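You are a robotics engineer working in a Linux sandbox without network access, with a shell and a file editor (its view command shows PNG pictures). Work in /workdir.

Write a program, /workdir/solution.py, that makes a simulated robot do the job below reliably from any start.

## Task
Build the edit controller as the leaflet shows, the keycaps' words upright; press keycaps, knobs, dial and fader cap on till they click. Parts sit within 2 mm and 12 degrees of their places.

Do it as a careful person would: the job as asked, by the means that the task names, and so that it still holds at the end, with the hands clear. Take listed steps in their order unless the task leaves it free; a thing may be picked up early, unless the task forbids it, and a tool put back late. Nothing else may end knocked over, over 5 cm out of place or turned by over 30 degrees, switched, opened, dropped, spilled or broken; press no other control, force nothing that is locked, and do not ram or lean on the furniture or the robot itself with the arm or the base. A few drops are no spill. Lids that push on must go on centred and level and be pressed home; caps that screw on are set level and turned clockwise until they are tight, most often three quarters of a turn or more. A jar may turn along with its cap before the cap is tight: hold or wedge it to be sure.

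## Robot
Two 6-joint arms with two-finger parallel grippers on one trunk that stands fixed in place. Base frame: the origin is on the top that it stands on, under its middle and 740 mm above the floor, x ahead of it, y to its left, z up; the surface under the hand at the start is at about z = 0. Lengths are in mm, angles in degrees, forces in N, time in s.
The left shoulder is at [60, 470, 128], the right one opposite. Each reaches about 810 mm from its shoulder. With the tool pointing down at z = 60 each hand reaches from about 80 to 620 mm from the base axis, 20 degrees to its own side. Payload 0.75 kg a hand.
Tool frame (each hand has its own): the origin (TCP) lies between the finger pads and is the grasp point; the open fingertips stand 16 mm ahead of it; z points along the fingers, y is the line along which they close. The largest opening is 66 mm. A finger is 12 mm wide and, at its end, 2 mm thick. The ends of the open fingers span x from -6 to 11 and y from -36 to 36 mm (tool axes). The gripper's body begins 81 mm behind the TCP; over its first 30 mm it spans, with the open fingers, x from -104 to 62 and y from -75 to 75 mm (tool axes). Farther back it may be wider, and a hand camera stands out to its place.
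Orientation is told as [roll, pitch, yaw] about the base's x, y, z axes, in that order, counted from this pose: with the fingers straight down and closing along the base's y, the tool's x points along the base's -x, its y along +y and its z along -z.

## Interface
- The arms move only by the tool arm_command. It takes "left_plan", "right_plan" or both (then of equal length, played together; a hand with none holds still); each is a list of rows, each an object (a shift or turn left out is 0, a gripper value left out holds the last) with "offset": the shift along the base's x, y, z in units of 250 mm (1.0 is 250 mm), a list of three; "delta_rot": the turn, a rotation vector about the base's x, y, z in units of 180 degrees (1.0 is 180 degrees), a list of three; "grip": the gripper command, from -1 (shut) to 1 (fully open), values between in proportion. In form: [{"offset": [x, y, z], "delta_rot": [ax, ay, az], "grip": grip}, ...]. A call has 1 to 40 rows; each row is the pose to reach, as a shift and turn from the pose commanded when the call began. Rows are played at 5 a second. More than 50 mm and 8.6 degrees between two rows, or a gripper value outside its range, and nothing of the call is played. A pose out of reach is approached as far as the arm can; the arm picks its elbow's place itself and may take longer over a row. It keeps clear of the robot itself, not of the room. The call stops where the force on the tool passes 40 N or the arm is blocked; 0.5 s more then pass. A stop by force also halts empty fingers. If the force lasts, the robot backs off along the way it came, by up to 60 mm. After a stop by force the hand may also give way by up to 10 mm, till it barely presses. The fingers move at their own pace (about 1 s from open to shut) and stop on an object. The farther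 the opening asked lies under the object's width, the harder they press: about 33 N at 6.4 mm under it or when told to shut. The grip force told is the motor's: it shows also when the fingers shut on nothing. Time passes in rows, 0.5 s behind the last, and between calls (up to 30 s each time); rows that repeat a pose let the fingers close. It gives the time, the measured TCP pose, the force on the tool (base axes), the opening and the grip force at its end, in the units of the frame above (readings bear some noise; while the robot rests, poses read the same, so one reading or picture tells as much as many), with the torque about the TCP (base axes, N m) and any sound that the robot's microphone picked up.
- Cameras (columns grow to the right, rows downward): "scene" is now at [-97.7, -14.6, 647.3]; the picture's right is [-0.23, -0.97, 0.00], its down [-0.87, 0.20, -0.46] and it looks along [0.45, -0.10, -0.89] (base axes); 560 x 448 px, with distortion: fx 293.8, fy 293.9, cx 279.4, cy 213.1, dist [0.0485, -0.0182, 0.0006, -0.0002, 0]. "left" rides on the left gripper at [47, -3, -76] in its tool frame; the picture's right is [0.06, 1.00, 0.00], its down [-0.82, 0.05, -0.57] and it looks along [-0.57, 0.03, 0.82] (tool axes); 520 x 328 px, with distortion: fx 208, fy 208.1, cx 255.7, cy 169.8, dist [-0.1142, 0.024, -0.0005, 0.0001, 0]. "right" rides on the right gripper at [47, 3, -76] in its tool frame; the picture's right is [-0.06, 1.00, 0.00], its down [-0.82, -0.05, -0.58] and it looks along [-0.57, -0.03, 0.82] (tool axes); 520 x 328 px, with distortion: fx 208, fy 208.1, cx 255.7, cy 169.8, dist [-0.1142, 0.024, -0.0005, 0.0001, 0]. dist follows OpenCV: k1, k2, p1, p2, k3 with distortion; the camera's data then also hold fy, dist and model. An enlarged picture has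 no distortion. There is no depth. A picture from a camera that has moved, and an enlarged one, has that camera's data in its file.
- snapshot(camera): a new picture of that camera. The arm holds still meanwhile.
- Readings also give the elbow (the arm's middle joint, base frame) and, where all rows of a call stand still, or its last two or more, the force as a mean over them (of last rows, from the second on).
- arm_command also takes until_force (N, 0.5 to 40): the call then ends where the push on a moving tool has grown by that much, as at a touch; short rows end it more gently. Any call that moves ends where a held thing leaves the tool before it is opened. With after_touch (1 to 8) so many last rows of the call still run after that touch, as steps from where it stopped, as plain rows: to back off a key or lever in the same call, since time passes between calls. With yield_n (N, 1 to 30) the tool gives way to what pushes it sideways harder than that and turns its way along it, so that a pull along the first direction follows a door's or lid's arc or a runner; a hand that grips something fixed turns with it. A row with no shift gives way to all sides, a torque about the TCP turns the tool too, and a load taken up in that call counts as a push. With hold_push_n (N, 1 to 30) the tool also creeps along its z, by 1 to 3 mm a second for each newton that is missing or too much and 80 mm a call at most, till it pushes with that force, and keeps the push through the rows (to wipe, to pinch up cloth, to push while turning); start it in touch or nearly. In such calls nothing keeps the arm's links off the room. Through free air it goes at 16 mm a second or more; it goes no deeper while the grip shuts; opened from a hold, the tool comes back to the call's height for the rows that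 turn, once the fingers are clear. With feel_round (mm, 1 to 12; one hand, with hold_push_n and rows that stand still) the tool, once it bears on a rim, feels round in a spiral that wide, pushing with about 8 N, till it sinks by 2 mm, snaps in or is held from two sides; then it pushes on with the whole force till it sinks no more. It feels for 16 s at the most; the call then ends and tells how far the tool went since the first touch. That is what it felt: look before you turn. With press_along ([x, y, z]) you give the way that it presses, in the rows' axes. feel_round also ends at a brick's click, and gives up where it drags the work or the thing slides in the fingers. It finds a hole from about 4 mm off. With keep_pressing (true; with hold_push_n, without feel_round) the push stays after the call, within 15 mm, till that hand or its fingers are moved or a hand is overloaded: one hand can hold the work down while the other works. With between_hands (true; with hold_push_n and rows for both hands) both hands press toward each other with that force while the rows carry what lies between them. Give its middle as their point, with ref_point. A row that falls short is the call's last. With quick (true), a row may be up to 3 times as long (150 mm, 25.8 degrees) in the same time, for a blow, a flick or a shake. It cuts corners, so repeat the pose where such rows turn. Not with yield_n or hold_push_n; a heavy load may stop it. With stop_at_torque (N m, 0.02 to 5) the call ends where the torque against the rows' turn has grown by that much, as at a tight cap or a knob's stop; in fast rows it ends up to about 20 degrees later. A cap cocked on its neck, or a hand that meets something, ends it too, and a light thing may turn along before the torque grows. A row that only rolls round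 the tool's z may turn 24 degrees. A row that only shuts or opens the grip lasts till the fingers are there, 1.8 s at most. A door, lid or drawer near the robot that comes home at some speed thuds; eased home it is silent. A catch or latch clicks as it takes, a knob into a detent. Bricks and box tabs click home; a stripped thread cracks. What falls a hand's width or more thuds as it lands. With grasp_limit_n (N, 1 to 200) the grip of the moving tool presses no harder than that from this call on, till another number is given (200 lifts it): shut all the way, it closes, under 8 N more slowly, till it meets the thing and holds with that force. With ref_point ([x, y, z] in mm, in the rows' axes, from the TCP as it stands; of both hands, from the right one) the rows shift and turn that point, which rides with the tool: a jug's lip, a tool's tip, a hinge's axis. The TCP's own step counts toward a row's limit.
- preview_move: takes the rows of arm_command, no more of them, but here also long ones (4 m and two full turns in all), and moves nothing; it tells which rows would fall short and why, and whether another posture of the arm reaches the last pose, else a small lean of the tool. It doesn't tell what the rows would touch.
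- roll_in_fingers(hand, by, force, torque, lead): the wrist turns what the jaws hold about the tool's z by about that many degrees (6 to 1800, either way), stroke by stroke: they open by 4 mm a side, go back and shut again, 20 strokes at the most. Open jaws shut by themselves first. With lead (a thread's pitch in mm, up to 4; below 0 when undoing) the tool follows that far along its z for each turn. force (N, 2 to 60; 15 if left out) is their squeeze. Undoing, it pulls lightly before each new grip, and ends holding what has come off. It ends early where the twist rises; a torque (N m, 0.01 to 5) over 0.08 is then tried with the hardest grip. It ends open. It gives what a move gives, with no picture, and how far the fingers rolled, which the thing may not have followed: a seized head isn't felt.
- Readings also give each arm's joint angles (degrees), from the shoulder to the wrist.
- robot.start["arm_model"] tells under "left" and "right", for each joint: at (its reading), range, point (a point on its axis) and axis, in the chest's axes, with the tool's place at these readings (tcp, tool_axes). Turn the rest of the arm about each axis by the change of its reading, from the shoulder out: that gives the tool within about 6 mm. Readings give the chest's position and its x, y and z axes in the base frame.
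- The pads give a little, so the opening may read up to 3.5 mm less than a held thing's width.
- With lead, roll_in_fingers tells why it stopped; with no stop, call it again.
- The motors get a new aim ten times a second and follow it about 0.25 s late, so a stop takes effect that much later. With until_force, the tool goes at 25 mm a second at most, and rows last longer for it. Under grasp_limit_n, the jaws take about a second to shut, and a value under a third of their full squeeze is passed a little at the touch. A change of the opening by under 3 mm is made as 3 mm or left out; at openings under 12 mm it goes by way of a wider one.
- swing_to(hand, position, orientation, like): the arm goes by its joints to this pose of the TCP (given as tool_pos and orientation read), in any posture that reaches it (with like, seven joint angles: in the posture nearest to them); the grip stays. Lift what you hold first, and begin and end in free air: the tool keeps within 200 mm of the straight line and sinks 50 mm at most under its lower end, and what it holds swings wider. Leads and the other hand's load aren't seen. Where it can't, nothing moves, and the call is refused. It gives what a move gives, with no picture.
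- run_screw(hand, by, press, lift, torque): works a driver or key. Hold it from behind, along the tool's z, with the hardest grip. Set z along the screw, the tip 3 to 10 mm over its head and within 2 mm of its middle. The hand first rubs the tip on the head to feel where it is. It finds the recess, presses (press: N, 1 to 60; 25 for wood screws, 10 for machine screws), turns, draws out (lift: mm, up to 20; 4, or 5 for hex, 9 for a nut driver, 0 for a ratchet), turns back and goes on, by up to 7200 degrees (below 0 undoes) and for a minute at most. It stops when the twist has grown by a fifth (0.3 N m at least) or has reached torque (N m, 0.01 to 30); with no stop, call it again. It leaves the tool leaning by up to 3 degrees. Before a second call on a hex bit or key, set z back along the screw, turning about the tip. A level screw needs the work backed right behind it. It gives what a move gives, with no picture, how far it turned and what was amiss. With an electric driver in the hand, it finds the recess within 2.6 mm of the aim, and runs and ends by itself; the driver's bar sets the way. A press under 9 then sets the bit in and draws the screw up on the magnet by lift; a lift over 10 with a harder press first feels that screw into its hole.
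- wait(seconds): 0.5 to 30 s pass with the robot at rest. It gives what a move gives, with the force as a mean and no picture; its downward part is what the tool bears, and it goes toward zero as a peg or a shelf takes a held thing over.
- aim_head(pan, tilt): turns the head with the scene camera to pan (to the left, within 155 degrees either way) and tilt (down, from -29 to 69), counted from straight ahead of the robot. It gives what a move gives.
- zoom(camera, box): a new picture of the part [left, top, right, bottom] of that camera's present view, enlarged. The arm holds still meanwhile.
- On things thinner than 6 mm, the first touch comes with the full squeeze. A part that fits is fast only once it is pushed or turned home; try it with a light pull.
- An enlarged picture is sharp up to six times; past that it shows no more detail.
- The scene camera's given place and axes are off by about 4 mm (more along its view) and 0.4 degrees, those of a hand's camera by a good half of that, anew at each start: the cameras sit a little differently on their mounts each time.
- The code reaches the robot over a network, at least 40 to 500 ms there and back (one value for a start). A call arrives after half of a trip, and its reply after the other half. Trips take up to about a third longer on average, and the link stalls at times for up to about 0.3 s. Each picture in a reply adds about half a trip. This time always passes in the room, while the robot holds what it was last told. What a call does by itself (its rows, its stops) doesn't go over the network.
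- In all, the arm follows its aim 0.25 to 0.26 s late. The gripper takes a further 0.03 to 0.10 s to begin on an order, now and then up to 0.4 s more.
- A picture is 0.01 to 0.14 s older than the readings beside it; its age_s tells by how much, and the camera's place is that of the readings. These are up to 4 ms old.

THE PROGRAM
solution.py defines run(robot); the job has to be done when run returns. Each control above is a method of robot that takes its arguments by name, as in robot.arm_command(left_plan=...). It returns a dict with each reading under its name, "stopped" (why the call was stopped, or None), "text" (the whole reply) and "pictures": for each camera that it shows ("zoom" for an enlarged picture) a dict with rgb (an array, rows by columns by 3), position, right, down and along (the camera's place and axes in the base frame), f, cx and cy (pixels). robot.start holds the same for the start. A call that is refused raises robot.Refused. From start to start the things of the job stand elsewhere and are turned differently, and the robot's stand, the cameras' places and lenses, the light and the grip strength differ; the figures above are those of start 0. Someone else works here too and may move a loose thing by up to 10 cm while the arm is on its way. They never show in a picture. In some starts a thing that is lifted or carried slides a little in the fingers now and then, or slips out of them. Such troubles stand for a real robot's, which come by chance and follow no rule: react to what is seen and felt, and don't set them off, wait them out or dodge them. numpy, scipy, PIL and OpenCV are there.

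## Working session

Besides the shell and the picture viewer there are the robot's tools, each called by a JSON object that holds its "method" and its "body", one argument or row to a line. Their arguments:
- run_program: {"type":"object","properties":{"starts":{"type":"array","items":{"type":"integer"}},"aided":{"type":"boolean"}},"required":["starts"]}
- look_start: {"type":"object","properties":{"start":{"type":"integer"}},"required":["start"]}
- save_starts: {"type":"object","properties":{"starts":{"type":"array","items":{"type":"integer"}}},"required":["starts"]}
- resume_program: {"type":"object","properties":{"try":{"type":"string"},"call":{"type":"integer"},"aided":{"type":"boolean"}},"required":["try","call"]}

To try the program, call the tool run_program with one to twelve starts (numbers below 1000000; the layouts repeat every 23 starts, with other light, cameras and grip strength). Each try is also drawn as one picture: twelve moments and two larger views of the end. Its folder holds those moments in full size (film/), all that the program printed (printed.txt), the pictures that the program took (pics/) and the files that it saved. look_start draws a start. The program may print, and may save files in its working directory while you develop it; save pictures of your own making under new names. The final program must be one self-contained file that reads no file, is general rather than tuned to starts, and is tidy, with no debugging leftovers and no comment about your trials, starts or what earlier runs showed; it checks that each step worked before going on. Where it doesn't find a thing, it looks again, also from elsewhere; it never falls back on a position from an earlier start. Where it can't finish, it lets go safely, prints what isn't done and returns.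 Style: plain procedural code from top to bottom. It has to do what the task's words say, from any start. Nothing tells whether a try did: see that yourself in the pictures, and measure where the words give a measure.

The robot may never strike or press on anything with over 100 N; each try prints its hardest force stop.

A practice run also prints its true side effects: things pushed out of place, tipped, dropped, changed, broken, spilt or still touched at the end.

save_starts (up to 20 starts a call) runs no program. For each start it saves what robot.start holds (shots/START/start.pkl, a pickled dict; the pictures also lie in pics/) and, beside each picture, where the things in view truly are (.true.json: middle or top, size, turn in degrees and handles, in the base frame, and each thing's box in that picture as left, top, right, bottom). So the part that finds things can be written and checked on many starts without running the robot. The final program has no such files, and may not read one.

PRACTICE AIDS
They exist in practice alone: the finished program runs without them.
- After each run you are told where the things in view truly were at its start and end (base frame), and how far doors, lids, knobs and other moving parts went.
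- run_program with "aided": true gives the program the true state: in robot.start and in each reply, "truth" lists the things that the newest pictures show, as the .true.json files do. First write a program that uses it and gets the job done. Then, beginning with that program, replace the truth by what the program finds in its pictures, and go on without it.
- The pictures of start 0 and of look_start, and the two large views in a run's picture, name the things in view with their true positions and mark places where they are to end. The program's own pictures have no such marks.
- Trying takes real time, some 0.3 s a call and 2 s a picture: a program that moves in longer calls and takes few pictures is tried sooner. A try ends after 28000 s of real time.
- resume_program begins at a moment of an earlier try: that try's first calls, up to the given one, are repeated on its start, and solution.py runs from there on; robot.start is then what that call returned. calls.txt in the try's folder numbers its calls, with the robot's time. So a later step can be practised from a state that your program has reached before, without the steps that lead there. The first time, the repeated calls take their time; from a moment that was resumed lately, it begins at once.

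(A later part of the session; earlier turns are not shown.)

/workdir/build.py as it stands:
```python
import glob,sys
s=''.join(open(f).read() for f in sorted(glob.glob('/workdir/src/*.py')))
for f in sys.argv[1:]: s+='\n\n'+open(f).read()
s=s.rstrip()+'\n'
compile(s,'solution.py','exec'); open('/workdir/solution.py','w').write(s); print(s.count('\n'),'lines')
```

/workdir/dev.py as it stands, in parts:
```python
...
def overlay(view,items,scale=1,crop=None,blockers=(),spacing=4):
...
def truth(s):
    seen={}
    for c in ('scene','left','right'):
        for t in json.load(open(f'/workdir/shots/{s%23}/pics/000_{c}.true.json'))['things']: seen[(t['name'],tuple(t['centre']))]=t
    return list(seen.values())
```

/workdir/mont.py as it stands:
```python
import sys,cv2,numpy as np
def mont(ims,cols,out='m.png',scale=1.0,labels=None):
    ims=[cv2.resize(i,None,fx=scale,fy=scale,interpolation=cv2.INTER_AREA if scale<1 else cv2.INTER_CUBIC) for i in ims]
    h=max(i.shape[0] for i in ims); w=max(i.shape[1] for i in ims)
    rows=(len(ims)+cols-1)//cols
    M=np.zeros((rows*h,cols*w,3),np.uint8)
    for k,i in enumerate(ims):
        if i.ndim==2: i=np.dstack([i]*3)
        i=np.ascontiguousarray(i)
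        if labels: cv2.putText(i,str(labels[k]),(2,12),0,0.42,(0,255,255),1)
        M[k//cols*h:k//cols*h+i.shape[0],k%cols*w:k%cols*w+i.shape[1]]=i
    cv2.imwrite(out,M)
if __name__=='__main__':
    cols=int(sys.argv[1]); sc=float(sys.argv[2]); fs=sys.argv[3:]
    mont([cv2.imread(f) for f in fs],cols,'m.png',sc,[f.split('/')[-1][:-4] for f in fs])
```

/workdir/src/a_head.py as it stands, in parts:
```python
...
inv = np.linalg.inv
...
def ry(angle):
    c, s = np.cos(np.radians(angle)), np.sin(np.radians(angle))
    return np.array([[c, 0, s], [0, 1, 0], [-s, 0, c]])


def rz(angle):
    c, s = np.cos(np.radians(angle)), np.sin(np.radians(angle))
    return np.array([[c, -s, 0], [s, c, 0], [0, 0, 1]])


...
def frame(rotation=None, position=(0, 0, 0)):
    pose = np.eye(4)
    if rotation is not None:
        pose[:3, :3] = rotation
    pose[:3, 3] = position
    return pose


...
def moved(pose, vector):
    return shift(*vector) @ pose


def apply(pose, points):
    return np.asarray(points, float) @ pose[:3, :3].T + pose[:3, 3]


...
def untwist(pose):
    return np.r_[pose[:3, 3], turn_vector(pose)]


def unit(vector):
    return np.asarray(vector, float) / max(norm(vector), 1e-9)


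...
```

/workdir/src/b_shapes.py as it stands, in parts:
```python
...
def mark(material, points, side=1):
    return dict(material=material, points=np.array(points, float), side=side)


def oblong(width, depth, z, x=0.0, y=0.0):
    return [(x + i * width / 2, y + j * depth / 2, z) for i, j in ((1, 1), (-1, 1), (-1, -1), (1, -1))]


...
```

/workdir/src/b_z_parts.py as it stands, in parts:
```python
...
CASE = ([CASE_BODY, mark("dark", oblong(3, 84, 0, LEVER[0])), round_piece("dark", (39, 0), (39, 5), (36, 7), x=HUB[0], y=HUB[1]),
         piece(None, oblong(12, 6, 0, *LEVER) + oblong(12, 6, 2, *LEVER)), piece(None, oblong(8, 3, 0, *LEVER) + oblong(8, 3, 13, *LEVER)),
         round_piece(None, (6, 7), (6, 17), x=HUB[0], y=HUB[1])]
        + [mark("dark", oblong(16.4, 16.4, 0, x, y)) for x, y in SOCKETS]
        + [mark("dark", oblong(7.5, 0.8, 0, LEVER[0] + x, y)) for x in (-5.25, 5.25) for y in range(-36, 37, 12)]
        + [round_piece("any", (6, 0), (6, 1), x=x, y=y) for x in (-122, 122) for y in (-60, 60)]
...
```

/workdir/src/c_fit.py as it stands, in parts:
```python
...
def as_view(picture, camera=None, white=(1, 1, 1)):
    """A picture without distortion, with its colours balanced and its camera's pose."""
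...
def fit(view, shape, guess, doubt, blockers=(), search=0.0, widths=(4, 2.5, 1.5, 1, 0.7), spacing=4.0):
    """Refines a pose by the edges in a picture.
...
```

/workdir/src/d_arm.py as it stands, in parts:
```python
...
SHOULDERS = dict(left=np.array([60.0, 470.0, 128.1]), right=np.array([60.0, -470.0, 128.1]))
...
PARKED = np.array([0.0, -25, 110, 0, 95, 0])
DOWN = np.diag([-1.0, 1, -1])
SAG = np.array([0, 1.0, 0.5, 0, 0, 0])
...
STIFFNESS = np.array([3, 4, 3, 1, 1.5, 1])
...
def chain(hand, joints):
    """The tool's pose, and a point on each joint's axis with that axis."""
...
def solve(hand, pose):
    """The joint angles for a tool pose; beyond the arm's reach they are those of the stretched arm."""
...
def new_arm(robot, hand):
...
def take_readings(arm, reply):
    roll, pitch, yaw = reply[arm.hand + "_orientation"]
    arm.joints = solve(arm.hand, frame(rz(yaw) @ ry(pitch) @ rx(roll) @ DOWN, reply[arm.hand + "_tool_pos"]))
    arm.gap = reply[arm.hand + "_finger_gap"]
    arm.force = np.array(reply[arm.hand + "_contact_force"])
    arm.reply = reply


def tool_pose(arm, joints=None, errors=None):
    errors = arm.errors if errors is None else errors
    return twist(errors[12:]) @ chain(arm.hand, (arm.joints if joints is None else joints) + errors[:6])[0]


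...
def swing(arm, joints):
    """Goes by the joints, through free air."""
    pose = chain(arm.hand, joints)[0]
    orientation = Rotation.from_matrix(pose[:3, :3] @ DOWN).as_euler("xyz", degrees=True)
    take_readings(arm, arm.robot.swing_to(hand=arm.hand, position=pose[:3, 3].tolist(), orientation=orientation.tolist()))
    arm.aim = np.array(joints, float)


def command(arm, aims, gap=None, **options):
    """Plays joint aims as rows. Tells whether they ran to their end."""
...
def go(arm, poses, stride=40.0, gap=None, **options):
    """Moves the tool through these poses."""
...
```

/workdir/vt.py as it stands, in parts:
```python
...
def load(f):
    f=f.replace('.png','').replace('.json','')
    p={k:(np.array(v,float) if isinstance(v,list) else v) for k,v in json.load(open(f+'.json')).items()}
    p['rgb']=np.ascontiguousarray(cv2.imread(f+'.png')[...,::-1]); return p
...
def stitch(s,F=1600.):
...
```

View /workdir/m.png

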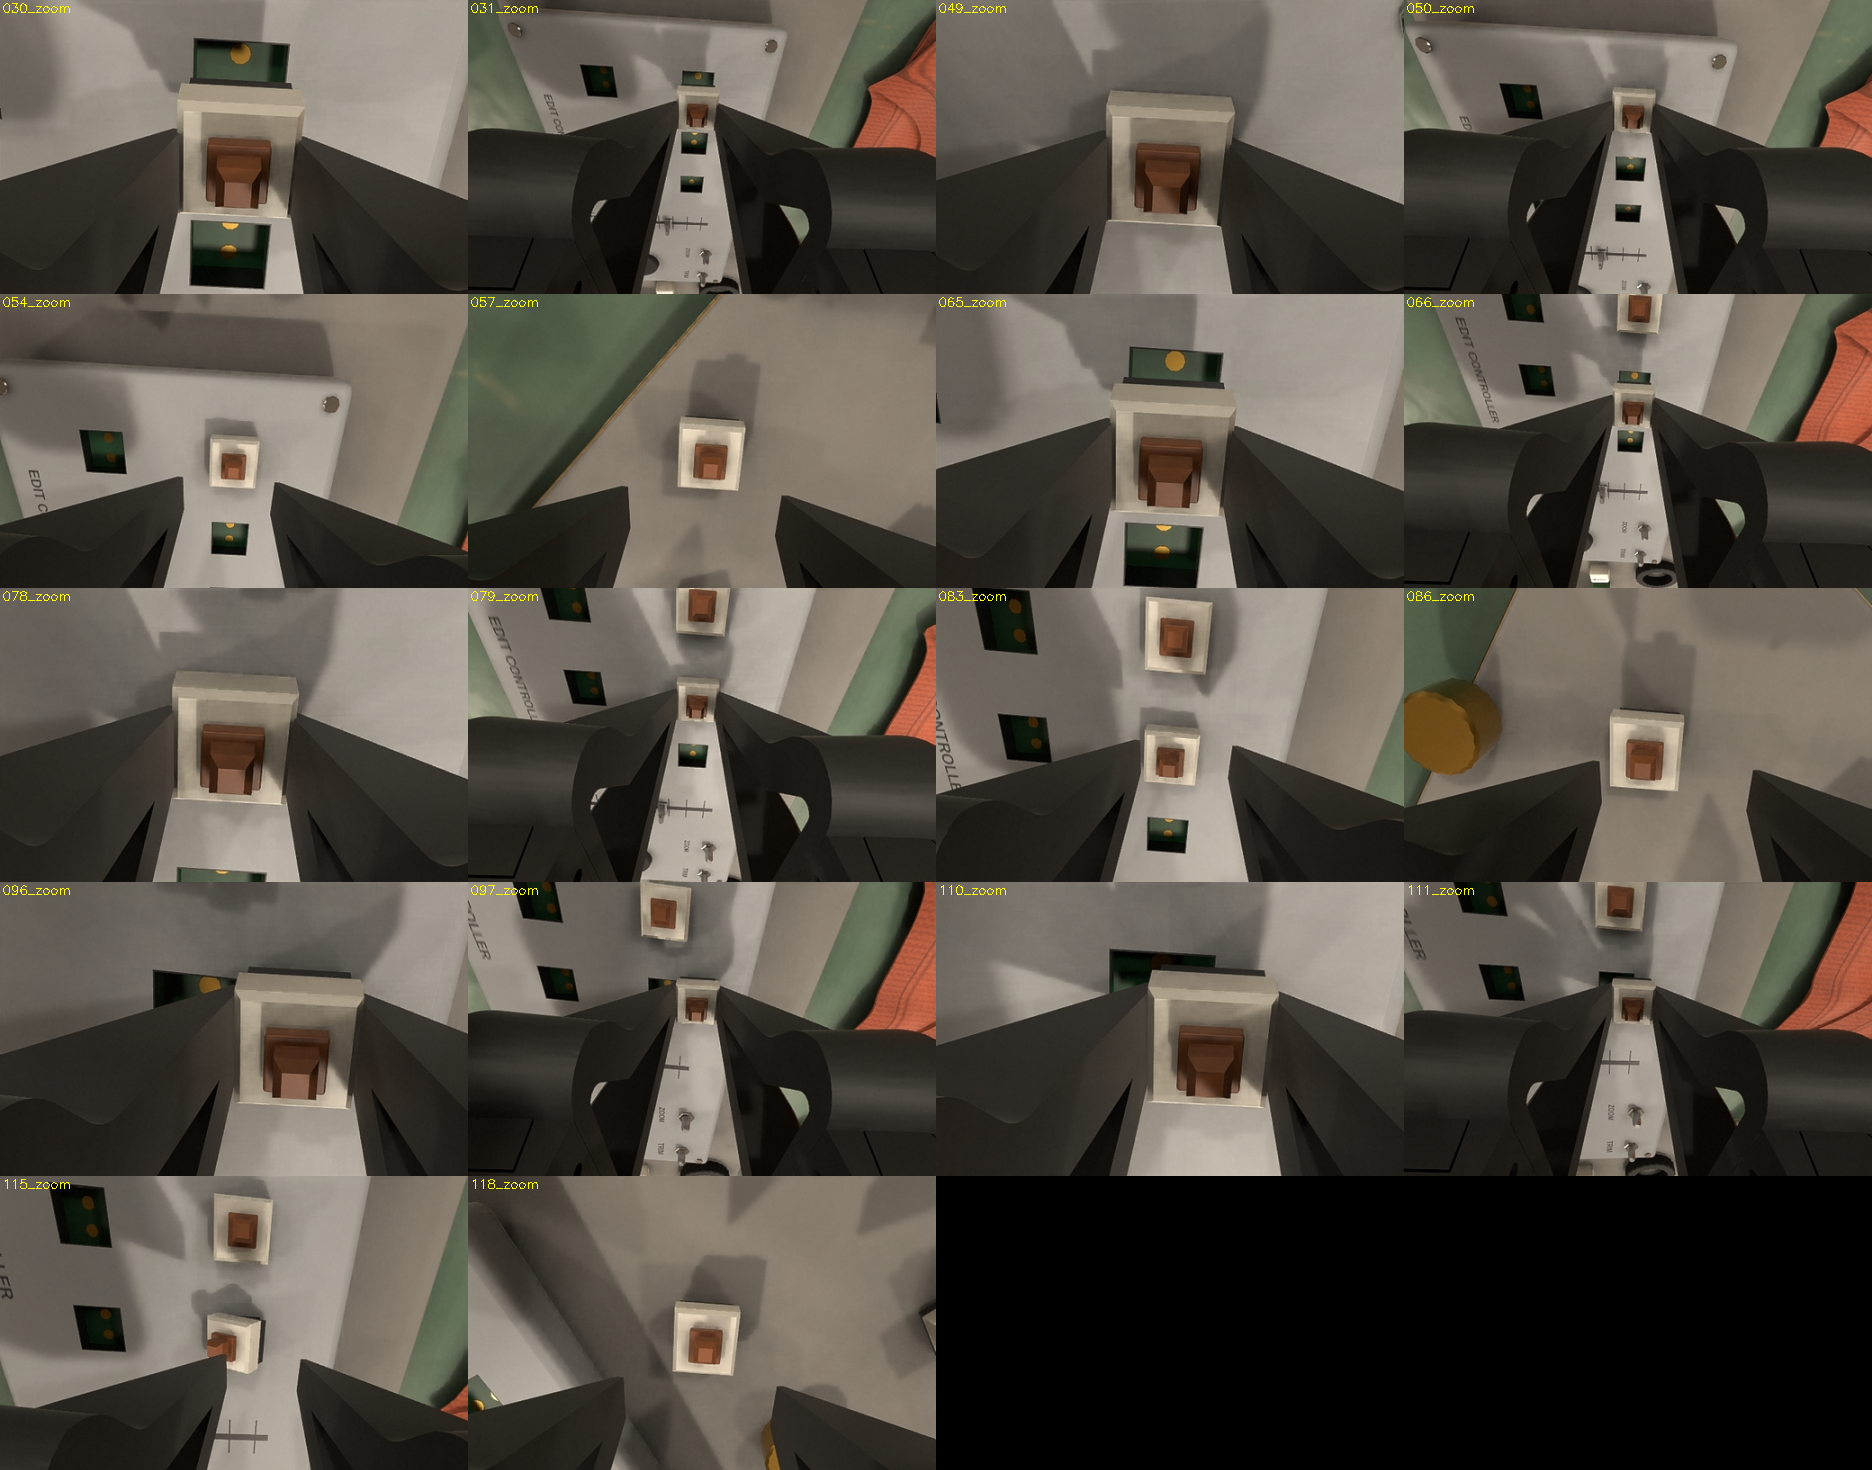

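```bash
cd /workdir; mkdir -p data/hand1; cp runs/011_start1/pics/*zoom* data/hand1/; sed -n '84,95p' runs/011_start1/calls.txt | cut -c1-420; ls runs/011_start1; python3 -c "
from dev import *
ims=[]
for n in ('030','049','065','096'):
    p=load(f'data/hand1/{n}_zoom'); ims.append(cv2.resize((255*(p['rgb'][60:290,150:420,::-1]/255.)**0.8).astype(np.uint8),None,fx=3,fy=3,interpolation=cv2.INTER_CUBIC)); print(p['f'],p['cx'],p['cy'])
mont(ims[:2],2)"
```

```text
84 129.3 s arm_command
85 130.3 s arm_command
86 131.4 s arm_command
87 132.4 s arm_command
88 135.3 s arm_command
89 138.2 s arm_command
90 139.3 s arm_command
91 139.6 s zoom
92 140.1 s zoom
93 141.3 s arm_command
94 143.2 s arm_command
95 143.5 s zoom
calls.txt
film
film.png
pics
printed.txt
solution.py
705.1 262.5 319.4
699.5 255.2 319.8
700.2 258.9 313.1
696.8 328.5 288.7
```

View /workdir/m.png

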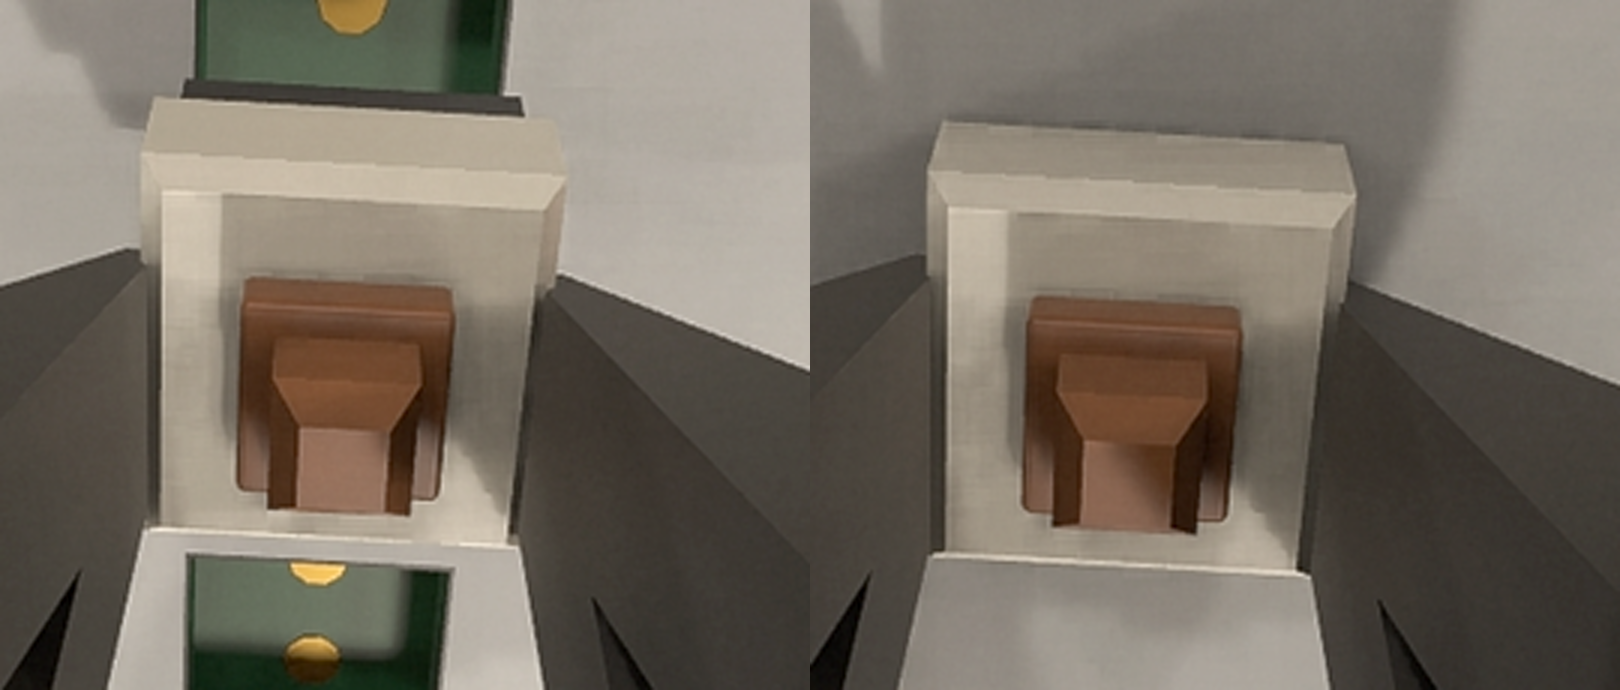

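```bash
cd /workdir
cat > exp2.py <<'E'
import pickle,time
np.set_printoptions(precision=2,suppress=True,linewidth=170)
def run(robot):
    t0=time.time()
    L,R=new_arm(robot,'left'),new_arm(robot,'right')
    out={}
    def rec(tag): out.setdefault(tag,[]).append((L.aim.copy(),L.joints.copy(),L.force.copy()))
    T=frame(rz(-40)@DOWN,(280,20,130)); q=solve('left',T)
    swing(L,q); rec('swing')
    for k in range(6): command(L,[L.aim]); rec('zero')
    for k in range(4): take_readings(L,robot.wait(seconds=1)); rec('wait')
    up=solve('left',moved(T,(0,0,14)))
    for k in range(8):
        command(L,[up]); command(L,[q]); rec('fast')
    for k in range(8):
        command(L,[up]+[up+(q-up)*j/8 for j in range(9)]); rec('slow')
    for k in range(8):
        command(L,[up,up,q]+[q]*6); rec('hold')
    for k in range(8):
        command(L,[up]+[q+np.array([.6,0,.9,.7,.9,1])*(1-j/10)*(-1)**j for j in range(11)]); rec('degauss')
    for k in range(8):
        command(L,[up,up]+[up+(q-up)*(1-.5**j) for j in range(1,9)]); rec('ease')
    for k in range(8):
        command(L,[up,up]+[q+np.array([.0,0,.0,.0,1.5*(1-j/5),0]) for j in range(6)]); rec('side')
    for k in range(6):
        swing(L,up); swing(L,q); rec('swing')
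    for tag,rows in out.items():
        d=np.array([j-q for a,j,f in rows]); p=np.array([chain('left',j)[0][:3,3]-T[:3,3] for a,j,f in rows])
        print(tag,'mean',d.mean(0),'sd',d.std(0),'pos sd',p.std(0))
    pickle.dump(out,open('log.pkl','wb')); print(time.time()-t0)
E
python3 build.py exp2.py
```

```text
616 lines
```

{"method": "run_program", "body": {
  "starts": [1,2,5]
}}

```text
start 1: the program ran to its end; ended at 156 s after 79 calls; force stops 0; side effects: none; picture: runs/012_start1/film.png
truly, at the start (base frame, mm): controller case middle [275.0, -50.0, 37.0], turned -90.0 degrees; key switch middle [219.0, 115.0, 28.0], turned 30.0 degrees; key switch middle [216.0, 168.0, 28.0], turned 133.0 degrees; key switch middle [236.0, 251.0, 28.0], turned -57.0 degrees; key switch middle [264.0, 116.0, 28.0], turned -30.0 degrees; key switch middle [295.0, 185.0, 28.0], turned 9.0 degrees; key switch middle [302.0, 261.0, 28.0], turned -3.0 degrees; shuttle ring middle [350.0, -250.0, 21.0], turned -90.0 degrees; keycap middle [273.0, -295.0, 22.0], turned -99.0 degrees; keycap middle [171.0, -210.0, 12.0], turned -5.0 degrees; keycap middle [273.0, -355.0, 22.0], turned -85.0 degrees; keycap middle [215.0, -355.0, 22.0], turned -104.0 degrees; keycap middle [273.0, -251.0, 22.0], turned -176.0 degrees; keycap middle [194.0, -294.0, 22.0], turned -9.0 degrees; jog dial middle [342.0, -340.0, 25.0], turned -90.0 degrees; encoder knob middle [313.0, 126.0, 24.0], turned 133.0 degrees
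truly, at the end (base frame, mm): controller case middle [275.0, -50.0, 37.0], turned -90.0 degrees; key switch middle [219.0, 115.0, 28.0], turned 30.0 degrees; key switch middle [216.0, 168.0, 28.0], turned 133.0 degrees; key switch middle [236.0, 251.0, 28.0], turned -57.0 degrees; key switch middle [264.0, 116.0, 28.0], turned -30.0 degrees; key switch middle [295.0, 185.0, 28.0], turned 9.0 degrees; key switch middle [302.0, 261.0, 28.0], turned -3.0 degrees; shuttle ring middle [350.0, -250.0, 21.0], turned -90.0 degrees; keycap middle [273.0, -295.0, 22.0], turned -99.0 degrees; keycap middle [171.0, -210.0, 12.0], turned -5.0 degrees; keycap middle [273.0, -355.0, 22.0], turned -85.0 degrees; keycap middle [215.0, -355.0, 22.0], turned -104.0 degrees; keycap middle [273.0, -251.0, 22.0], turned -176.0 degrees; keycap middle [194.0, -294.0, 22.0], turned -9.0 degrees; jog dial middle [342.0, -340.0, 25.0], turned -90.0 degrees; encoder knob middle [313.0, 126.0, 24.0], turned 133.0 degrees
swing mean [ 0.    1.19  0.21  0.04 -0.02  0.03] sd [0.03 0.42 0.19 0.03 0.14 0.14] pos sd [0.32 0.23 2.9 ]
zero mean [ 0.05  2.05  0.08  0.09  0.1  -0.31] sd [0.01 0.04 0.04 0.   0.01 0.04] pos sd [0.11 0.11 0.17]
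wait mean [ 0.03  1.92  0.15  0.09  0.17 -0.27] sd [0.01 0.03 0.01 0.   0.02 0.01] pos sd [0.08 0.07 0.19]
fast mean [-0.05  1.66 -0.34  0.15  0.48 -0.27] sd [0.03 0.07 0.18 0.04 0.16 0.03] pos sd [0.26 0.25 1.29]
slow mean [-0.07  1.38 -0.09  0.14  0.23 -0.19] sd [0.02 0.08 0.16 0.05 0.09 0.03] pos sd [0.14 0.44 1.15]
hold mean [-0.06  1.22 -0.04  0.06  0.15 -0.16] sd [0.02 0.04 0.11 0.02 0.07 0.02] pos sd [0.25 0.21 0.48]
degauss mean [0.02 1.15 0.45 0.01 0.19 0.03] sd [0.02 0.04 0.18 0.08 0.15 0.05] pos sd [0.29 0.73 0.84]
ease mean [ 0.01  1.1  -0.14 -0.08  0.37  0.13] sd [0.01 0.01 0.12 0.03 0.09 0.02] pos sd [0.09 0.27 0.64]
side mean [0.01 1.1  0.23 0.01 0.17 0.11] sd [0.02 0.03 0.2  0.06 0.29 0.02] pos sd [0.22 0.72 0.86]
97.15000128746033

start 2: the program ran to its end; ended at 151 s after 79 calls; force stops 0; side effects: none; picture: runs/012_start2/film.png
truly, at the start (base frame, mm): controller case middle [275.0, -50.0, 37.0], turned -90.0 degrees; key switch middle [300.0, 208.0, 28.0], turned 1.0 degrees; key switch middle [167.0, 86.0, 9.0], turned -8.0 degrees; key switch middle [228.0, 120.0, 28.0], turned -21.0 degrees; key switch middle [273.0, 135.0, 28.0], turned -75.0 degrees; key switch middle [287.0, 173.0, 28.0], turned -47.0 degrees; key switch middle [266.0, 241.0, 28.0], turned -178.0 degrees; shuttle ring middle [350.0, -250.0, 21.0], turned -90.0 degrees; keycap middle [278.0, -314.0, 22.0], turned -87.0 degrees; keycap middle [191.0, -222.0, 22.0], turned -114.0 degrees; keycap middle [273.0, -355.0, 22.0], turned -85.0 degrees; keycap middle [173.0, -357.0, 12.0], turned 37.0 degrees; keycap middle [273.0, -235.0, 22.0], turned -82.0 degrees; keycap middle [229.0, -277.0, 22.0], turned -121.0 degrees; jog dial middle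 [342.0, -340.0, 25.0], turned -90.0 degrees; encoder knob middle [335.0, 135.0, 24.0], turned -90.0 degrees
truly, at the end (base frame, mm): controller case middle [275.0, -50.0, 37.0], turned -90.0 degrees; key switch middle [300.0, 208.0, 28.0], turned 1.0 degrees; key switch middle [167.0, 86.0, 9.0], turned -8.0 degrees; key switch middle [228.0, 120.0, 28.0], turned -21.0 degrees; key switch middle [273.0, 135.0, 28.0], turned -75.0 degrees; key switch middle [287.0, 173.0, 28.0], turned -47.0 degrees; key switch middle [266.0, 241.0, 28.0], turned -178.0 degrees; shuttle ring middle [350.0, -250.0, 21.0], turned -90.0 degrees; keycap middle [278.0, -314.0, 22.0], turned -87.0 degrees; keycap middle [191.0, -222.0, 22.0], turned -114.0 degrees; keycap middle [273.0, -355.0, 22.0], turned -85.0 degrees; keycap middle [173.0, -357.0, 12.0], turned 37.0 degrees; keycap middle [273.0, -235.0, 22.0], turned -82.0 degrees; keycap middle [229.0, -277.0, 22.0], turned -121.0 degrees; jog dial middle [342.0, -340.0, 25.0], turned -90.0 degrees; encoder knob middle [335.0, 135.0, 24.0], turned -90.0 degrees
swing mean [ 0.02  1.14  0.04  0.03  0.15 -0.04] sd [0.04 0.4  0.18 0.02 0.15 0.1 ] pos sd [0.33 0.29 2.98]
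zero mean [ 0.08  2.01 -0.06  0.09  0.28 -0.21] sd [0.01 0.02 0.03 0.   0.02 0.01] pos sd [0.07 0.07 0.1 ]
wait mean [ 0.05  1.87  0.09  0.11  0.22 -0.22] sd [0.02 0.06 0.08 0.02 0.07 0.03] pos sd [0.11 0.07 0.14]
fast mean [ 0.05  1.57 -0.16  0.08  0.35 -0.14] sd [0.02 0.07 0.16 0.03 0.1  0.02] pos sd [0.2  0.39 0.92]
slow mean [ 0.02  1.36 -0.04  0.07  0.28 -0.08] sd [0.02 0.05 0.09 0.04 0.05 0.02] pos sd [0.11 0.23 0.61]
hold mean [ 0.01  1.2   0.1   0.07  0.2  -0.03] sd [0.02 0.06 0.1  0.03 0.06 0.06] pos sd [0.22 0.27 0.52]
degauss mean [ 0.06  1.08  0.55 -0.04 -0.    0.04] sd [0.01 0.05 0.16 0.06 0.13 0.05] pos sd [0.24 0.62 0.73]
ease mean [0.04 1.03 0.17 0.06 0.04 0.04] sd [0.01 0.03 0.08 0.04 0.05 0.02] pos sd [0.12 0.19 0.53]
side mean [0.04 0.96 0.37 0.05 0.27 0.04] sd [0.02 0.03 0.13 0.07 0.15 0.02] pos sd [0.29 0.84 0.6 ]
96.20903491973877

start 5: the program ran to its end; ended at 139 s after 79 calls; force stops 0; side effects: none; picture: runs/012_start5/film.png
truly, at the start (base frame, mm): controller case middle [275.0, -50.0, 37.0], turned -90.0 degrees; key switch middle [215.0, 135.0, 28.0], turned -83.0 degrees; key switch middle [263.0, 181.0, 28.0], turned -23.0 degrees; key switch middle [150.0, 199.0, 9.0], turned -167.0 degrees; key switch middle [159.0, 62.0, 9.0], turned 15.0 degrees; key switch middle [271.0, 137.0, 28.0], turned 165.0 degrees; key switch middle [255.0, 219.0, 28.0], turned 80.0 degrees; shuttle ring middle [350.0, -250.0, 21.0], turned -90.0 degrees; keycap middle [273.0, -295.0, 22.0], turned -99.0 degrees; keycap middle [241.0, -367.0, 22.0], turned -71.0 degrees; keycap middle [289.0, -360.0, 22.0], turned -133.0 degrees; keycap middle [194.0, -348.0, 22.0], turned 66.0 degrees; keycap middle [273.0, -235.0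, 22.0], turned -82.0 degrees; keycap middle [215.0, -295.0, 22.0], turned -94.0 degrees; jog dial middle [342.0, -340.0, 25.0], turned -90.0 degrees; encoder knob middle [337.0, 112.0, 24.0], turned -82.0 degrees
truly, at the end (base frame, mm): controller case middle [275.0, -50.0, 37.0], turned -90.0 degrees; key switch middle [215.0, 135.0, 28.0], turned -83.0 degrees; key switch middle [263.0, 181.0, 28.0], turned -23.0 degrees; key switch middle [150.0, 199.0, 9.0], turned -167.0 degrees; key switch middle [159.0, 62.0, 9.0], turned 15.0 degrees; key switch middle [271.0, 137.0, 28.0], turned 165.0 degrees; key switch middle [255.0, 219.0, 28.0], turned 80.0 degrees; shuttle ring middle [350.0, -250.0, 21.0], turned -90.0 degrees; keycap middle [273.0, -295.0, 22.0], turned -99.0 degrees; keycap middle [241.0, -367.0, 22.0], turned -71.0 degrees; keycap middle [289.0, -360.0, 22.0], turned -133.0 degrees; keycap middle [194.0, -348.0, 22.0], turned 66.0 degrees; keycap middle [273.0, -235.0, 22.0], turned -82.0 degrees; keycap middle [215.0, -295.0, 22.0], turned -94.0 degrees; jog dial middle [342.0, -340.0, 25.0], turned -90.0 degrees; encoder knob middle [337.0, 112.0, 24.0], turned -82.0 degrees
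swing mean [ 0.03  1.12  0.28  0.01 -0.02 -0.09] sd [0.08 0.37 0.14 0.02 0.16 0.23] pos sd [0.55 0.54 2.8 ]
zero mean [ 0.2   1.9   0.22  0.04  0.21 -0.6 ] sd [0.01 0.01 0.03 0.   0.04 0.03] pos sd [0.08 0.   0.21]
wait mean [ 0.18  1.84  0.16  0.05  0.25 -0.58] sd [0.02 0.04 0.03 0.04 0.04 0.05] pos sd [0.16 0.13 0.22]
fast mean [ 0.13  1.45 -0.01  0.04  0.23 -0.4 ] sd [0.02 0.12 0.32 0.02 0.28 0.05] pos sd [0.28 0.46 1.54]
slow mean [ 0.06  1.21  0.23  0.06  0.09 -0.34] sd [0.03 0.04 0.2  0.02 0.16 0.03] pos sd [0.29 0.32 1.28]
hold mean [ 0.03  1.09  0.25  0.05  0.13 -0.28] sd [0.01 0.04 0.32 0.02 0.18 0.03] pos sd [0.43 0.68 1.35]
degauss mean [ 0.07  1.09  0.52 -0.02  0.12 -0.03] sd [0.04 0.09 0.18 0.06 0.14 0.15] pos sd [0.59 0.68 0.96]
ease mean [ 0.08  1.06  0.48  0.03 -0.12  0.09] sd [0.01 0.06 0.15 0.03 0.11 0.02] pos sd [0.12 0.35 0.91]
side mean [0.03 1.01 0.43 0.04 0.32 0.04] sd [0.01 0.03 0.19 0.05 0.22 0.01] pos sd [0.39 0.7  0.78]
90.15683364868164
```

```bash
cd /workdir
cat > exp3.py <<'E'
import pickle,time
np.set_printoptions(precision=1,suppress=True,linewidth=170)
def run(robot):
    t0=time.time()
    L,R=new_arm(robot,'left'),new_arm(robot,'right')
    swing(R,PARKED)
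    res={}
    for xy,yaw in (((275,30),-40),((235,-45),-80)):
        T=frame(rz(yaw)@DOWN,(*xy,58))
        swing(L,solve('left',moved(T,(0,0,60)))-SAG); command(L,[L.aim]*2,gap=0)
        go(L,[moved(T,(0,0,15))]); go(L,[moved(T,(0,0,-10))],2)
        z=tool_pose(L)[2,3]; print('touch',z,L.force); T[2,3]=z
        go(L,[moved(T,(0,0,25))])
        def Q(b,dz): return solve('left',moved(T,(b[0],b[1],dz)))-SAG
        def F(f):
            tool,places,axes=chain('left',solve('left',T)); return np.cross(axes,apply(tool,(4,0,16))-places)/1000@(0,0,-f)/STIFFNESS
        side=np.array([1,0,0,1,0,1.5])
        pats=dict(
          mono=lambda b:[Q(b,22)-side*.8,Q(b,22)-side*.4,Q(b,20)-side*.15,Q(b,17)]+[Q(b,d) for d in (14,11,8,6,4,2,0)]+[Q(b,0)+F(f) for f in (2,4,6,8,9)],
          degs=lambda b:[Q(b,22)+side*a for a in (.7,-.55,.4,-.25,.12)]+[Q(b,d) for d in (17,12,8,5,2,0)]+[Q(b,0)+F(f) for f in (2,4,6,8,9)],
          fast=lambda b:[Q(b,22)-side*.8,Q(b,22)-side*.3,Q(b,22),Q(b,22),Q(b,14),Q(b,7),Q(b,0),Q(b,0)+F(5),Q(b,0)+F(9)],
          low=lambda b:[Q(b,14)-side*.6,Q(b,14)-side*.3,Q(b,12)-side*.1]+[Q(b,d) for d in (9,6,4,3,2.5,2.2,2,2)]+[Q(b,2)+F(f) for f in (3,6,8,10,11)])
        for name,pat in pats.items():
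            b=np.zeros(2); out=[]
            for k in range(6):
                command(L,pat(b))
                m=apply(tool_pose(L),(4,0,16))-apply(T,(4,0,16)); b-=m[:2]*(1 if k==0 else .6)
                r=unit((T[:3,3]-SHOULDERS['left'])*(1,1,0)); out.append((m@r,np.cross(r,m)[2],m[2],L.force[2]))
            out=np.array(out); print(name,'rad',out[:,0],'tan',out[:,1],'z',out[:,2].mean().round(1),out[:,2].max().round(1),'F',out[:,3].mean().round(1))
        go(L,[moved(T,(0,0,60))])
    print(time.time()-t0)
E
python3 build.py exp3.py
```

```text
617 lines
```

{"method": "run_program", "body": {
  "starts": [1,2,5]
}}

```text
start 1: the program ran to its end; ended at 201 s after 61 calls; force stops 0; side effects: none; picture: runs/013_start1/film.png
truly, at the start (base frame, mm): controller case middle [275.0, -50.0, 37.0], turned -90.0 degrees; key switch middle [219.0, 115.0, 28.0], turned 30.0 degrees; key switch middle [216.0, 168.0, 28.0], turned 133.0 degrees; key switch middle [236.0, 251.0, 28.0], turned -57.0 degrees; key switch middle [264.0, 116.0, 28.0], turned -30.0 degrees; key switch middle [295.0, 185.0, 28.0], turned 9.0 degrees; key switch middle [302.0, 261.0, 28.0], turned -3.0 degrees; shuttle ring middle [350.0, -250.0, 21.0], turned -90.0 degrees; keycap middle [273.0, -295.0, 22.0], turned -99.0 degrees; keycap middle [171.0, -210.0, 12.0], turned -5.0 degrees; keycap middle [273.0, -355.0, 22.0], turned -85.0 degrees; keycap middle [215.0, -355.0, 22.0], turned -104.0 degrees; keycap middle [273.0, -251.0, 22.0], turned -176.0 degrees; keycap middle [194.0, -294.0, 22.0], turned -9.0 degrees; jog dial middle [342.0, -340.0, 25.0], turned -90.0 degrees; encoder knob middle [313.0, 126.0, 24.0], turned 133.0 degrees
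truly, at the end (base frame, mm): controller case middle [275.0, -50.0, 37.0], turned -90.0 degrees; key switch middle [219.0, 115.0, 28.0], turned 30.0 degrees; key switch middle [216.0, 168.0, 28.0], turned 133.0 degrees; key switch middle [236.0, 251.0, 28.0], turned -57.0 degrees; key switch middle [264.0, 116.0, 28.0], turned -30.0 degrees; key switch middle [295.0, 185.0, 28.0], turned 9.0 degrees; key switch middle [302.0, 261.0, 28.0], turned -3.0 degrees; shuttle ring middle [350.0, -250.0, 21.0], turned -90.0 degrees; keycap middle [273.0, -295.0, 22.0], turned -99.0 degrees; keycap middle [171.0, -210.0, 12.0], turned -5.0 degrees; keycap middle [273.0, -355.0, 22.0], turned -85.0 degrees; keycap middle [215.0, -355.0, 22.0], turned -104.0 degrees; keycap middle [273.0, -251.0, 22.0], turned -176.0 degrees; keycap middle [194.0, -294.0, 22.0], turned -9.0 degrees; jog dial middle [342.0, -340.0, 25.0], turned -90.0 degrees; encoder knob middle [313.0, 126.0, 24.0], turned 133.0 degrees
touch 56.90000000000032 [-0.8  2.  15.7]
mono rad [-0.7  0.5 -0.2 -0.4  0.8  0.1] tan [-1.2 -0.4 -0.6  0.3  0.3 -0.3] z 0.1 0.2 F 8.8
degs rad [-0.8  0.2  0.5  0.3 -0.1 -0.1] tan [ 0.2  0.8 -0.1 -0.1 -0.   0. ] z 0.2 0.3 F 8.5
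fast rad [ 0.2 -1.  -0.3 -0.1  0.   0. ] tan [-1.7  0.2 -0.2  0.   0.2 -0.5] z 0.1 0.2 F 10.3
low rad [-1.2 -0.4  0.3  0.2  0.9  0.5] tan [-0.3 -0.4  0.3 -0.8 -0.6 -0.6] z 0.0 0.1 F 10.1
touch 55.90000000000029 [ 0.  -0.2 14.1]
mono rad [ 0.4  0.6  0.3 -0.3 -0.5  0.4] tan [-1.5 -1.2  0.   0.5  0.3 -0.5] z 0.2 0.4 F 11.0
degs rad [ 0.   0.3  0.3  0.  -0.5  0.5] tan [ 0.9 -0.4 -0.3  0.   0.9 -1. ] z 0.1 0.2 F 11.5
fast rad [ 0.2  0.1  0.5  0.3 -0.5 -0.5] tan [-1.9 -0.8 -0.5  0.7  0.1  0.5] z 0.2 0.3 F 12.4
low rad [-0.5 -0.1  0.2  0.2  0.1  0.4] tan [-1.   0.  -0.5 -0.6  0.1 -0.9] z 0.2 0.2 F 10.4
237.3558886051178

start 2: the program ran to its end; ended at 196 s after 61 calls; force stops 0; side effects: none; picture: runs/013_start2/film.png
truly, at the start (base frame, mm): controller case middle [275.0, -50.0, 37.0], turned -90.0 degrees; key switch middle [300.0, 208.0, 28.0], turned 1.0 degrees; key switch middle [167.0, 86.0, 9.0], turned -8.0 degrees; key switch middle [228.0, 120.0, 28.0], turned -21.0 degrees; key switch middle [273.0, 135.0, 28.0], turned -75.0 degrees; key switch middle [287.0, 173.0, 28.0], turned -47.0 degrees; key switch middle [266.0, 241.0, 28.0], turned -178.0 degrees; shuttle ring middle [350.0, -250.0, 21.0], turned -90.0 degrees; keycap middle [278.0, -314.0, 22.0], turned -87.0 degrees; keycap middle [191.0, -222.0, 22.0], turned -114.0 degrees; keycap middle [273.0, -355.0, 22.0], turned -85.0 degrees; keycap middle [173.0, -357.0, 12.0], turned 37.0 degrees; keycap middle [273.0, -235.0, 22.0], turned -82.0 degrees; keycap middle [229.0, -277.0, 22.0], turned -121.0 degrees; jog dial middle [342.0, -340.0, 25.0], turned -90.0 degrees; encoder knob middle [335.0, 135.0, 24.0], turned -90.0 degrees
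truly, at the end (base frame, mm): controller case middle [275.0, -50.0, 37.0], turned -90.0 degrees; key switch middle [300.0, 208.0, 28.0], turned 1.0 degrees; key switch middle [167.0, 86.0, 9.0], turned -8.0 degrees; key switch middle [228.0, 120.0, 28.0], turned -21.0 degrees; key switch middle [273.0, 135.0, 28.0], turned -75.0 degrees; key switch middle [287.0, 173.0, 28.0], turned -47.0 degrees; key switch middle [266.0, 241.0, 28.0], turned -178.0 degrees; shuttle ring middle [350.0, -250.0, 21.0], turned -90.0 degrees; keycap middle [278.0, -314.0, 22.0], turned -87.0 degrees; keycap middle [191.0, -222.0, 22.0], turned -114.0 degrees; keycap middle [273.0, -355.0, 22.0], turned -85.0 degrees; keycap middle [173.0, -357.0, 12.0], turned 37.0 degrees; keycap middle [273.0, -235.0, 22.0], turned -82.0 degrees; keycap middle [229.0, -277.0, 22.0], turned -121.0 degrees; jog dial middle [342.0, -340.0, 25.0], turned -90.0 degrees; encoder knob middle [335.0, 135.0, 24.0], turned -90.0 degrees
touch 60.00000000000023 [-2.4  5.6 17.7]
mono rad [ 0.1 -0.9  0.6 -0.   0.   0.4] tan [-2.1  0.2  0.   0.1 -0.3  0. ] z -0.3 -0.2 F 9.3
degs rad [-0.1 -0.4  0.1 -0.5  0.5  0.4] tan [ 1.2 -0.2 -0.3 -0.5  0.7 -0.2] z -0.4 -0.3 F 9.0
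fast rad [-0.6  0.2 -0.6  0.6  0.3  0.3] tan [-1.2 -1.4 -1.1 -0.1  0.8 -0.2] z -0.2 -0.1 F 9.5
low rad [-0.9 -0.2  0.3  0.2  0.7 -0.3] tan [-0.6 -0.  -0.4 -0.8 -0.7 -0.6] z -0.2 -0.1 F 10.8
touch 60.09999999999994 [ 0.   2.7 15.8]
mono rad [-0.1 -0.1  0.3  0.3  0.1  0.4] tan [-2.1 -0.7  0.1 -0.1  0.3  0.2] z 0.2 0.2 F 12.4
degs rad [ 0.2  0.1  0.7 -0.3 -0.4 -0. ] tan [ 0.9  0.4 -0.3 -0.4  0.4 -0.1] z 0.0 0.1 F 12.3
fast rad [ 0.  -0.   0.2  0.7  0.6 -0.1] tan [-2.2 -0.7 -0.2  0.5  0.4  0.7] z 0.1 0.3 F 12.6
low rad [-0.6 -0.1  0.3  0.3  0.4  0.1] tan [-0.1 -0.7 -0.9 -0.8 -0.4 -0.5] z 0.1 0.1 F 10.7
231.929527759552

start 5: the program ran to its end; ended at 186 s after 61 calls; force stops 0; side effects: none; picture: runs/013_start5/film.png
truly, at the start (base frame, mm): controller case middle [275.0, -50.0, 37.0], turned -90.0 degrees; key switch middle [215.0, 135.0, 28.0], turned -83.0 degrees; key switch middle [263.0, 181.0, 28.0], turned -23.0 degrees; key switch middle [150.0, 199.0, 9.0], turned -167.0 degrees; key switch middle [159.0, 62.0, 9.0], turned 15.0 degrees; key switch middle [271.0, 137.0, 28.0], turned 165.0 degrees; key switch middle [255.0, 219.0, 28.0], turned 80.0 degrees; shuttle ring middle [350.0, -250.0, 21.0], turned -90.0 degrees; keycap middle [273.0, -295.0, 22.0], turned -99.0 degrees; keycap middle [241.0, -367.0, 22.0], turned -71.0 degrees; keycap middle [289.0, -360.0, 22.0], turned -133.0 degrees; keycap middle [194.0, -348.0, 22.0], turned 66.0 degrees; keycap middle [273.0, -235.0, 22.0], turned -82.0 degrees; keycap middle [215.0, -295.0, 22.0], turned -94.0 degrees; jog dial middle [342.0, -340.0, 25.0], turned -90.0 degrees; encoder knob middle [337.0, 112.0, 24.0], turned -82.0 degrees
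truly, at the end (base frame, mm): controller case middle [275.0, -50.0, 37.0], turned -90.0 degrees; key switch middle [215.0, 135.0, 28.0], turned -83.0 degrees; key switch middle [263.0, 181.0, 28.0], turned -23.0 degrees; key switch middle [150.0, 199.0, 9.0], turned -167.0 degrees; key switch middle [159.0, 62.0, 9.0], turned 15.0 degrees; key switch middle [271.0, 137.0, 28.0], turned 165.0 degrees; key switch middle [255.0, 219.0, 28.0], turned 80.0 degrees; shuttle ring middle [350.0, -250.0, 21.0], turned -90.0 degrees; keycap middle [273.0, -295.0, 22.0], turned -99.0 degrees; keycap middle [241.0, -367.0, 22.0], turned -71.0 degrees; keycap middle [289.0, -360.0, 22.0], turned -133.0 degrees; keycap middle [194.0, -348.0, 22.0], turned 66.0 degrees; keycap middle [273.0, -235.0, 22.0], turned -82.0 degrees; keycap middle [215.0, -295.0, 22.0], turned -94.0 degrees; jog dial middle [342.0, -340.0, 25.0], turned -90.0 degrees; encoder knob middle [337.0, 112.0, 24.0], turned -82.0 degrees
touch 58.600000000000165 [-1.4  4.  18.3]
mono rad [-0.  -0.8  0.1  0.1 -0.1  0.4] tan [-2.  -0.5  0.8  0.2 -0.5  0.1] z 0.2 0.3 F 10.4
degs rad [-0.4 -0.9 -0.2 -0.2  1.7 -0.6] tan [ 1.7 -1.1 -1.6  0.7 -0.3  1.6] z 0.1 0.3 F 9.9
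fast rad [-1.8  1.6  0.5  0.3 -0.3 -0.5] tan [-1.4 -1.8  0.5  1.3 -0.4 -0. ] z 0.2 0.3 F 10.4
low rad [-0.8 -0.1  0.2  0.   0.1  0.3] tan [-3.5  1.1  0.6  0.9  0.9  0.9] z 0.1 0.2 F 11.8
touch 59.10000000000011 [-1.   3.8 16.8]
mono rad [ 0.5  0.5 -1.6  0.4  0.1  0.3] tan [-1.9  0.6 -0.6 -0.2  0.1 -0.5] z -0.1 0.0 F 11.2
degs rad [-0.6  0.4  0.3  0.7 -0.2 -0.2] tan [-0.2  1.5  0.8  1.   0.2  0.3] z -0.1 0.1 F 11.5
fast rad [-0.8  0.2  0.4 -0.5 -0.9  0.8] tan [-1.2 -1.4  0.5 -0.2 -0.3  0.1] z 0.0 0.1 F 12.5
low rad [ 0.1  0.1 -1.  -0.8  0.9  0.9] tan [-1.2 -1.2 -0.1  0.   0.3  0.5] z 0.0 0.1 F 11.4
219.66705346107483
```

```bash
cd /workdir
cat > t_board.py <<'E'
from dev import *
ims=[]
for s in (0,3,7,8,10,14,15,16,18,21):
    v=as_view(stitch(s)); t=[t for t in truth(s) if t['name']=='controller case'][0]
    G=frame(rz(t['yaw']),np.array(t['centre'])+[0,0,4.5]); G=frame(ry(-t['tilt'])@G[:3,:3],G[:3,3])
    T,sc,_=fit(v,CASE,G,[8,8,8,3,3,2],search=14,widths=(8,5,3,2,1.5,1,.7,.7))
    B=frame(None,(276,-50,15)) if s!=7 else frame(None,(226,0,15))
    d=np.array([182.,680]); blk=[(CASE,T)]
    sh=lambda d:[mark('any',oblong(*d,0))]
    B,sb,_=fit(v,sh(d),B,[8,8,8,.5,.5,1],blk,search=14,widths=(8,5,3,2,1.5,1,.7,.7))
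    best=[]
    for dx in np.arange(176,186,1.):
        for dy in (676,678,680,682,684):
            P,sb,_=fit(v,sh((dx,dy)),B,[8,8,8,.5,.5,1],blk,widths=(2,1,.7),spacing=12); best.append((sb,dx,dy,P))
    sb,dx,dy,P=max(best,key=lambda r:r[0]); print(s,round(sb,2),dx,dy,untwist(P),'case in board',untwist(inv(P)@T)[:3],(inv(P)@T)[:2,2]*57.3, 'truth',t['centre'])
    if s in (0,14): ims.append(overlay(v,[(sh((dx,dy)),P)],.9,blockers=blk,spacing=12))
mont(ims,1)
E
python3 t_board.py
```

```text
0 0.5 178.0 682 [285.42 -40.93   2.91  -2.12   0.6   -0.96] case in board [ -3.02 -13.26  36.32] [-0.4  -2.27] truth [275.0, -50.0, 37.0]
3 0.44 184.0 680 [280.48 -63.4   10.95  -0.5    1.19  -0.1 ] case in board [-47.79   0.77  32.71] [-0.91 -0.78] truth [232.0, -69.0, 37.0]
7 0.56 183.0 678 [225.81  10.61   1.64  -2.47   3.61  -0.77] case in board [-10.09 -15.11  46.11] [-3.23 -2.26] truth [225.0, 0.0, 37.0]
8 0.45 179.0 684 [280.83 -36.93  14.14   0.4    0.5    0.5 ] case in board [-23.01 -31.36  21.91] [-0.2   0.31] truth [249.0, -67.0, 37.0]
10 0.64 179.0 676 [278.21 -59.61  15.04  -2.49   2.46  -1.39] case in board [-1.03 12.84 31.85] [-2.07 -2.92] truth [275.0, -50.0, 37.0]
14 0.33 179.0 676 [277.66 -47.26   4.64  -2.76  -1.95  -1.37] case in board [-103.95   -9.85   42.56] [-7.27 -3.08] truth [179.0, -58.0, 32.0]
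15 0.51 181.0 684 [275.01 -34.5    8.49  -0.77  -0.14  -0.15] case in board [-58.67 -36.91  29.84] [-1.58 -0.6 ] truth [219.0, -65.0, 35.0]
16 0.63 179.0 676 [272.12 -36.87   9.51   1.88   2.19   0.94] case in board [  0.87 -15.64  27.47] [-1.64  1.91] truth [275.0, -50.0, 37.0]
18 0.48 185.0 676 [278.45 -36.04  27.49   1.59   1.53   0.93] case in board [-74.64 -19.42  17.39] [-6.61  1.74] truth [200.0, -57.0, 34.0]
21 0.48 181.0 676 [274.   -44.5    4.14  -1.95   2.3   -0.66] case in board [-13.68  63.9   33.91] [-2.96 -1.77] truth [266.0, 19.0, 35.0]
```

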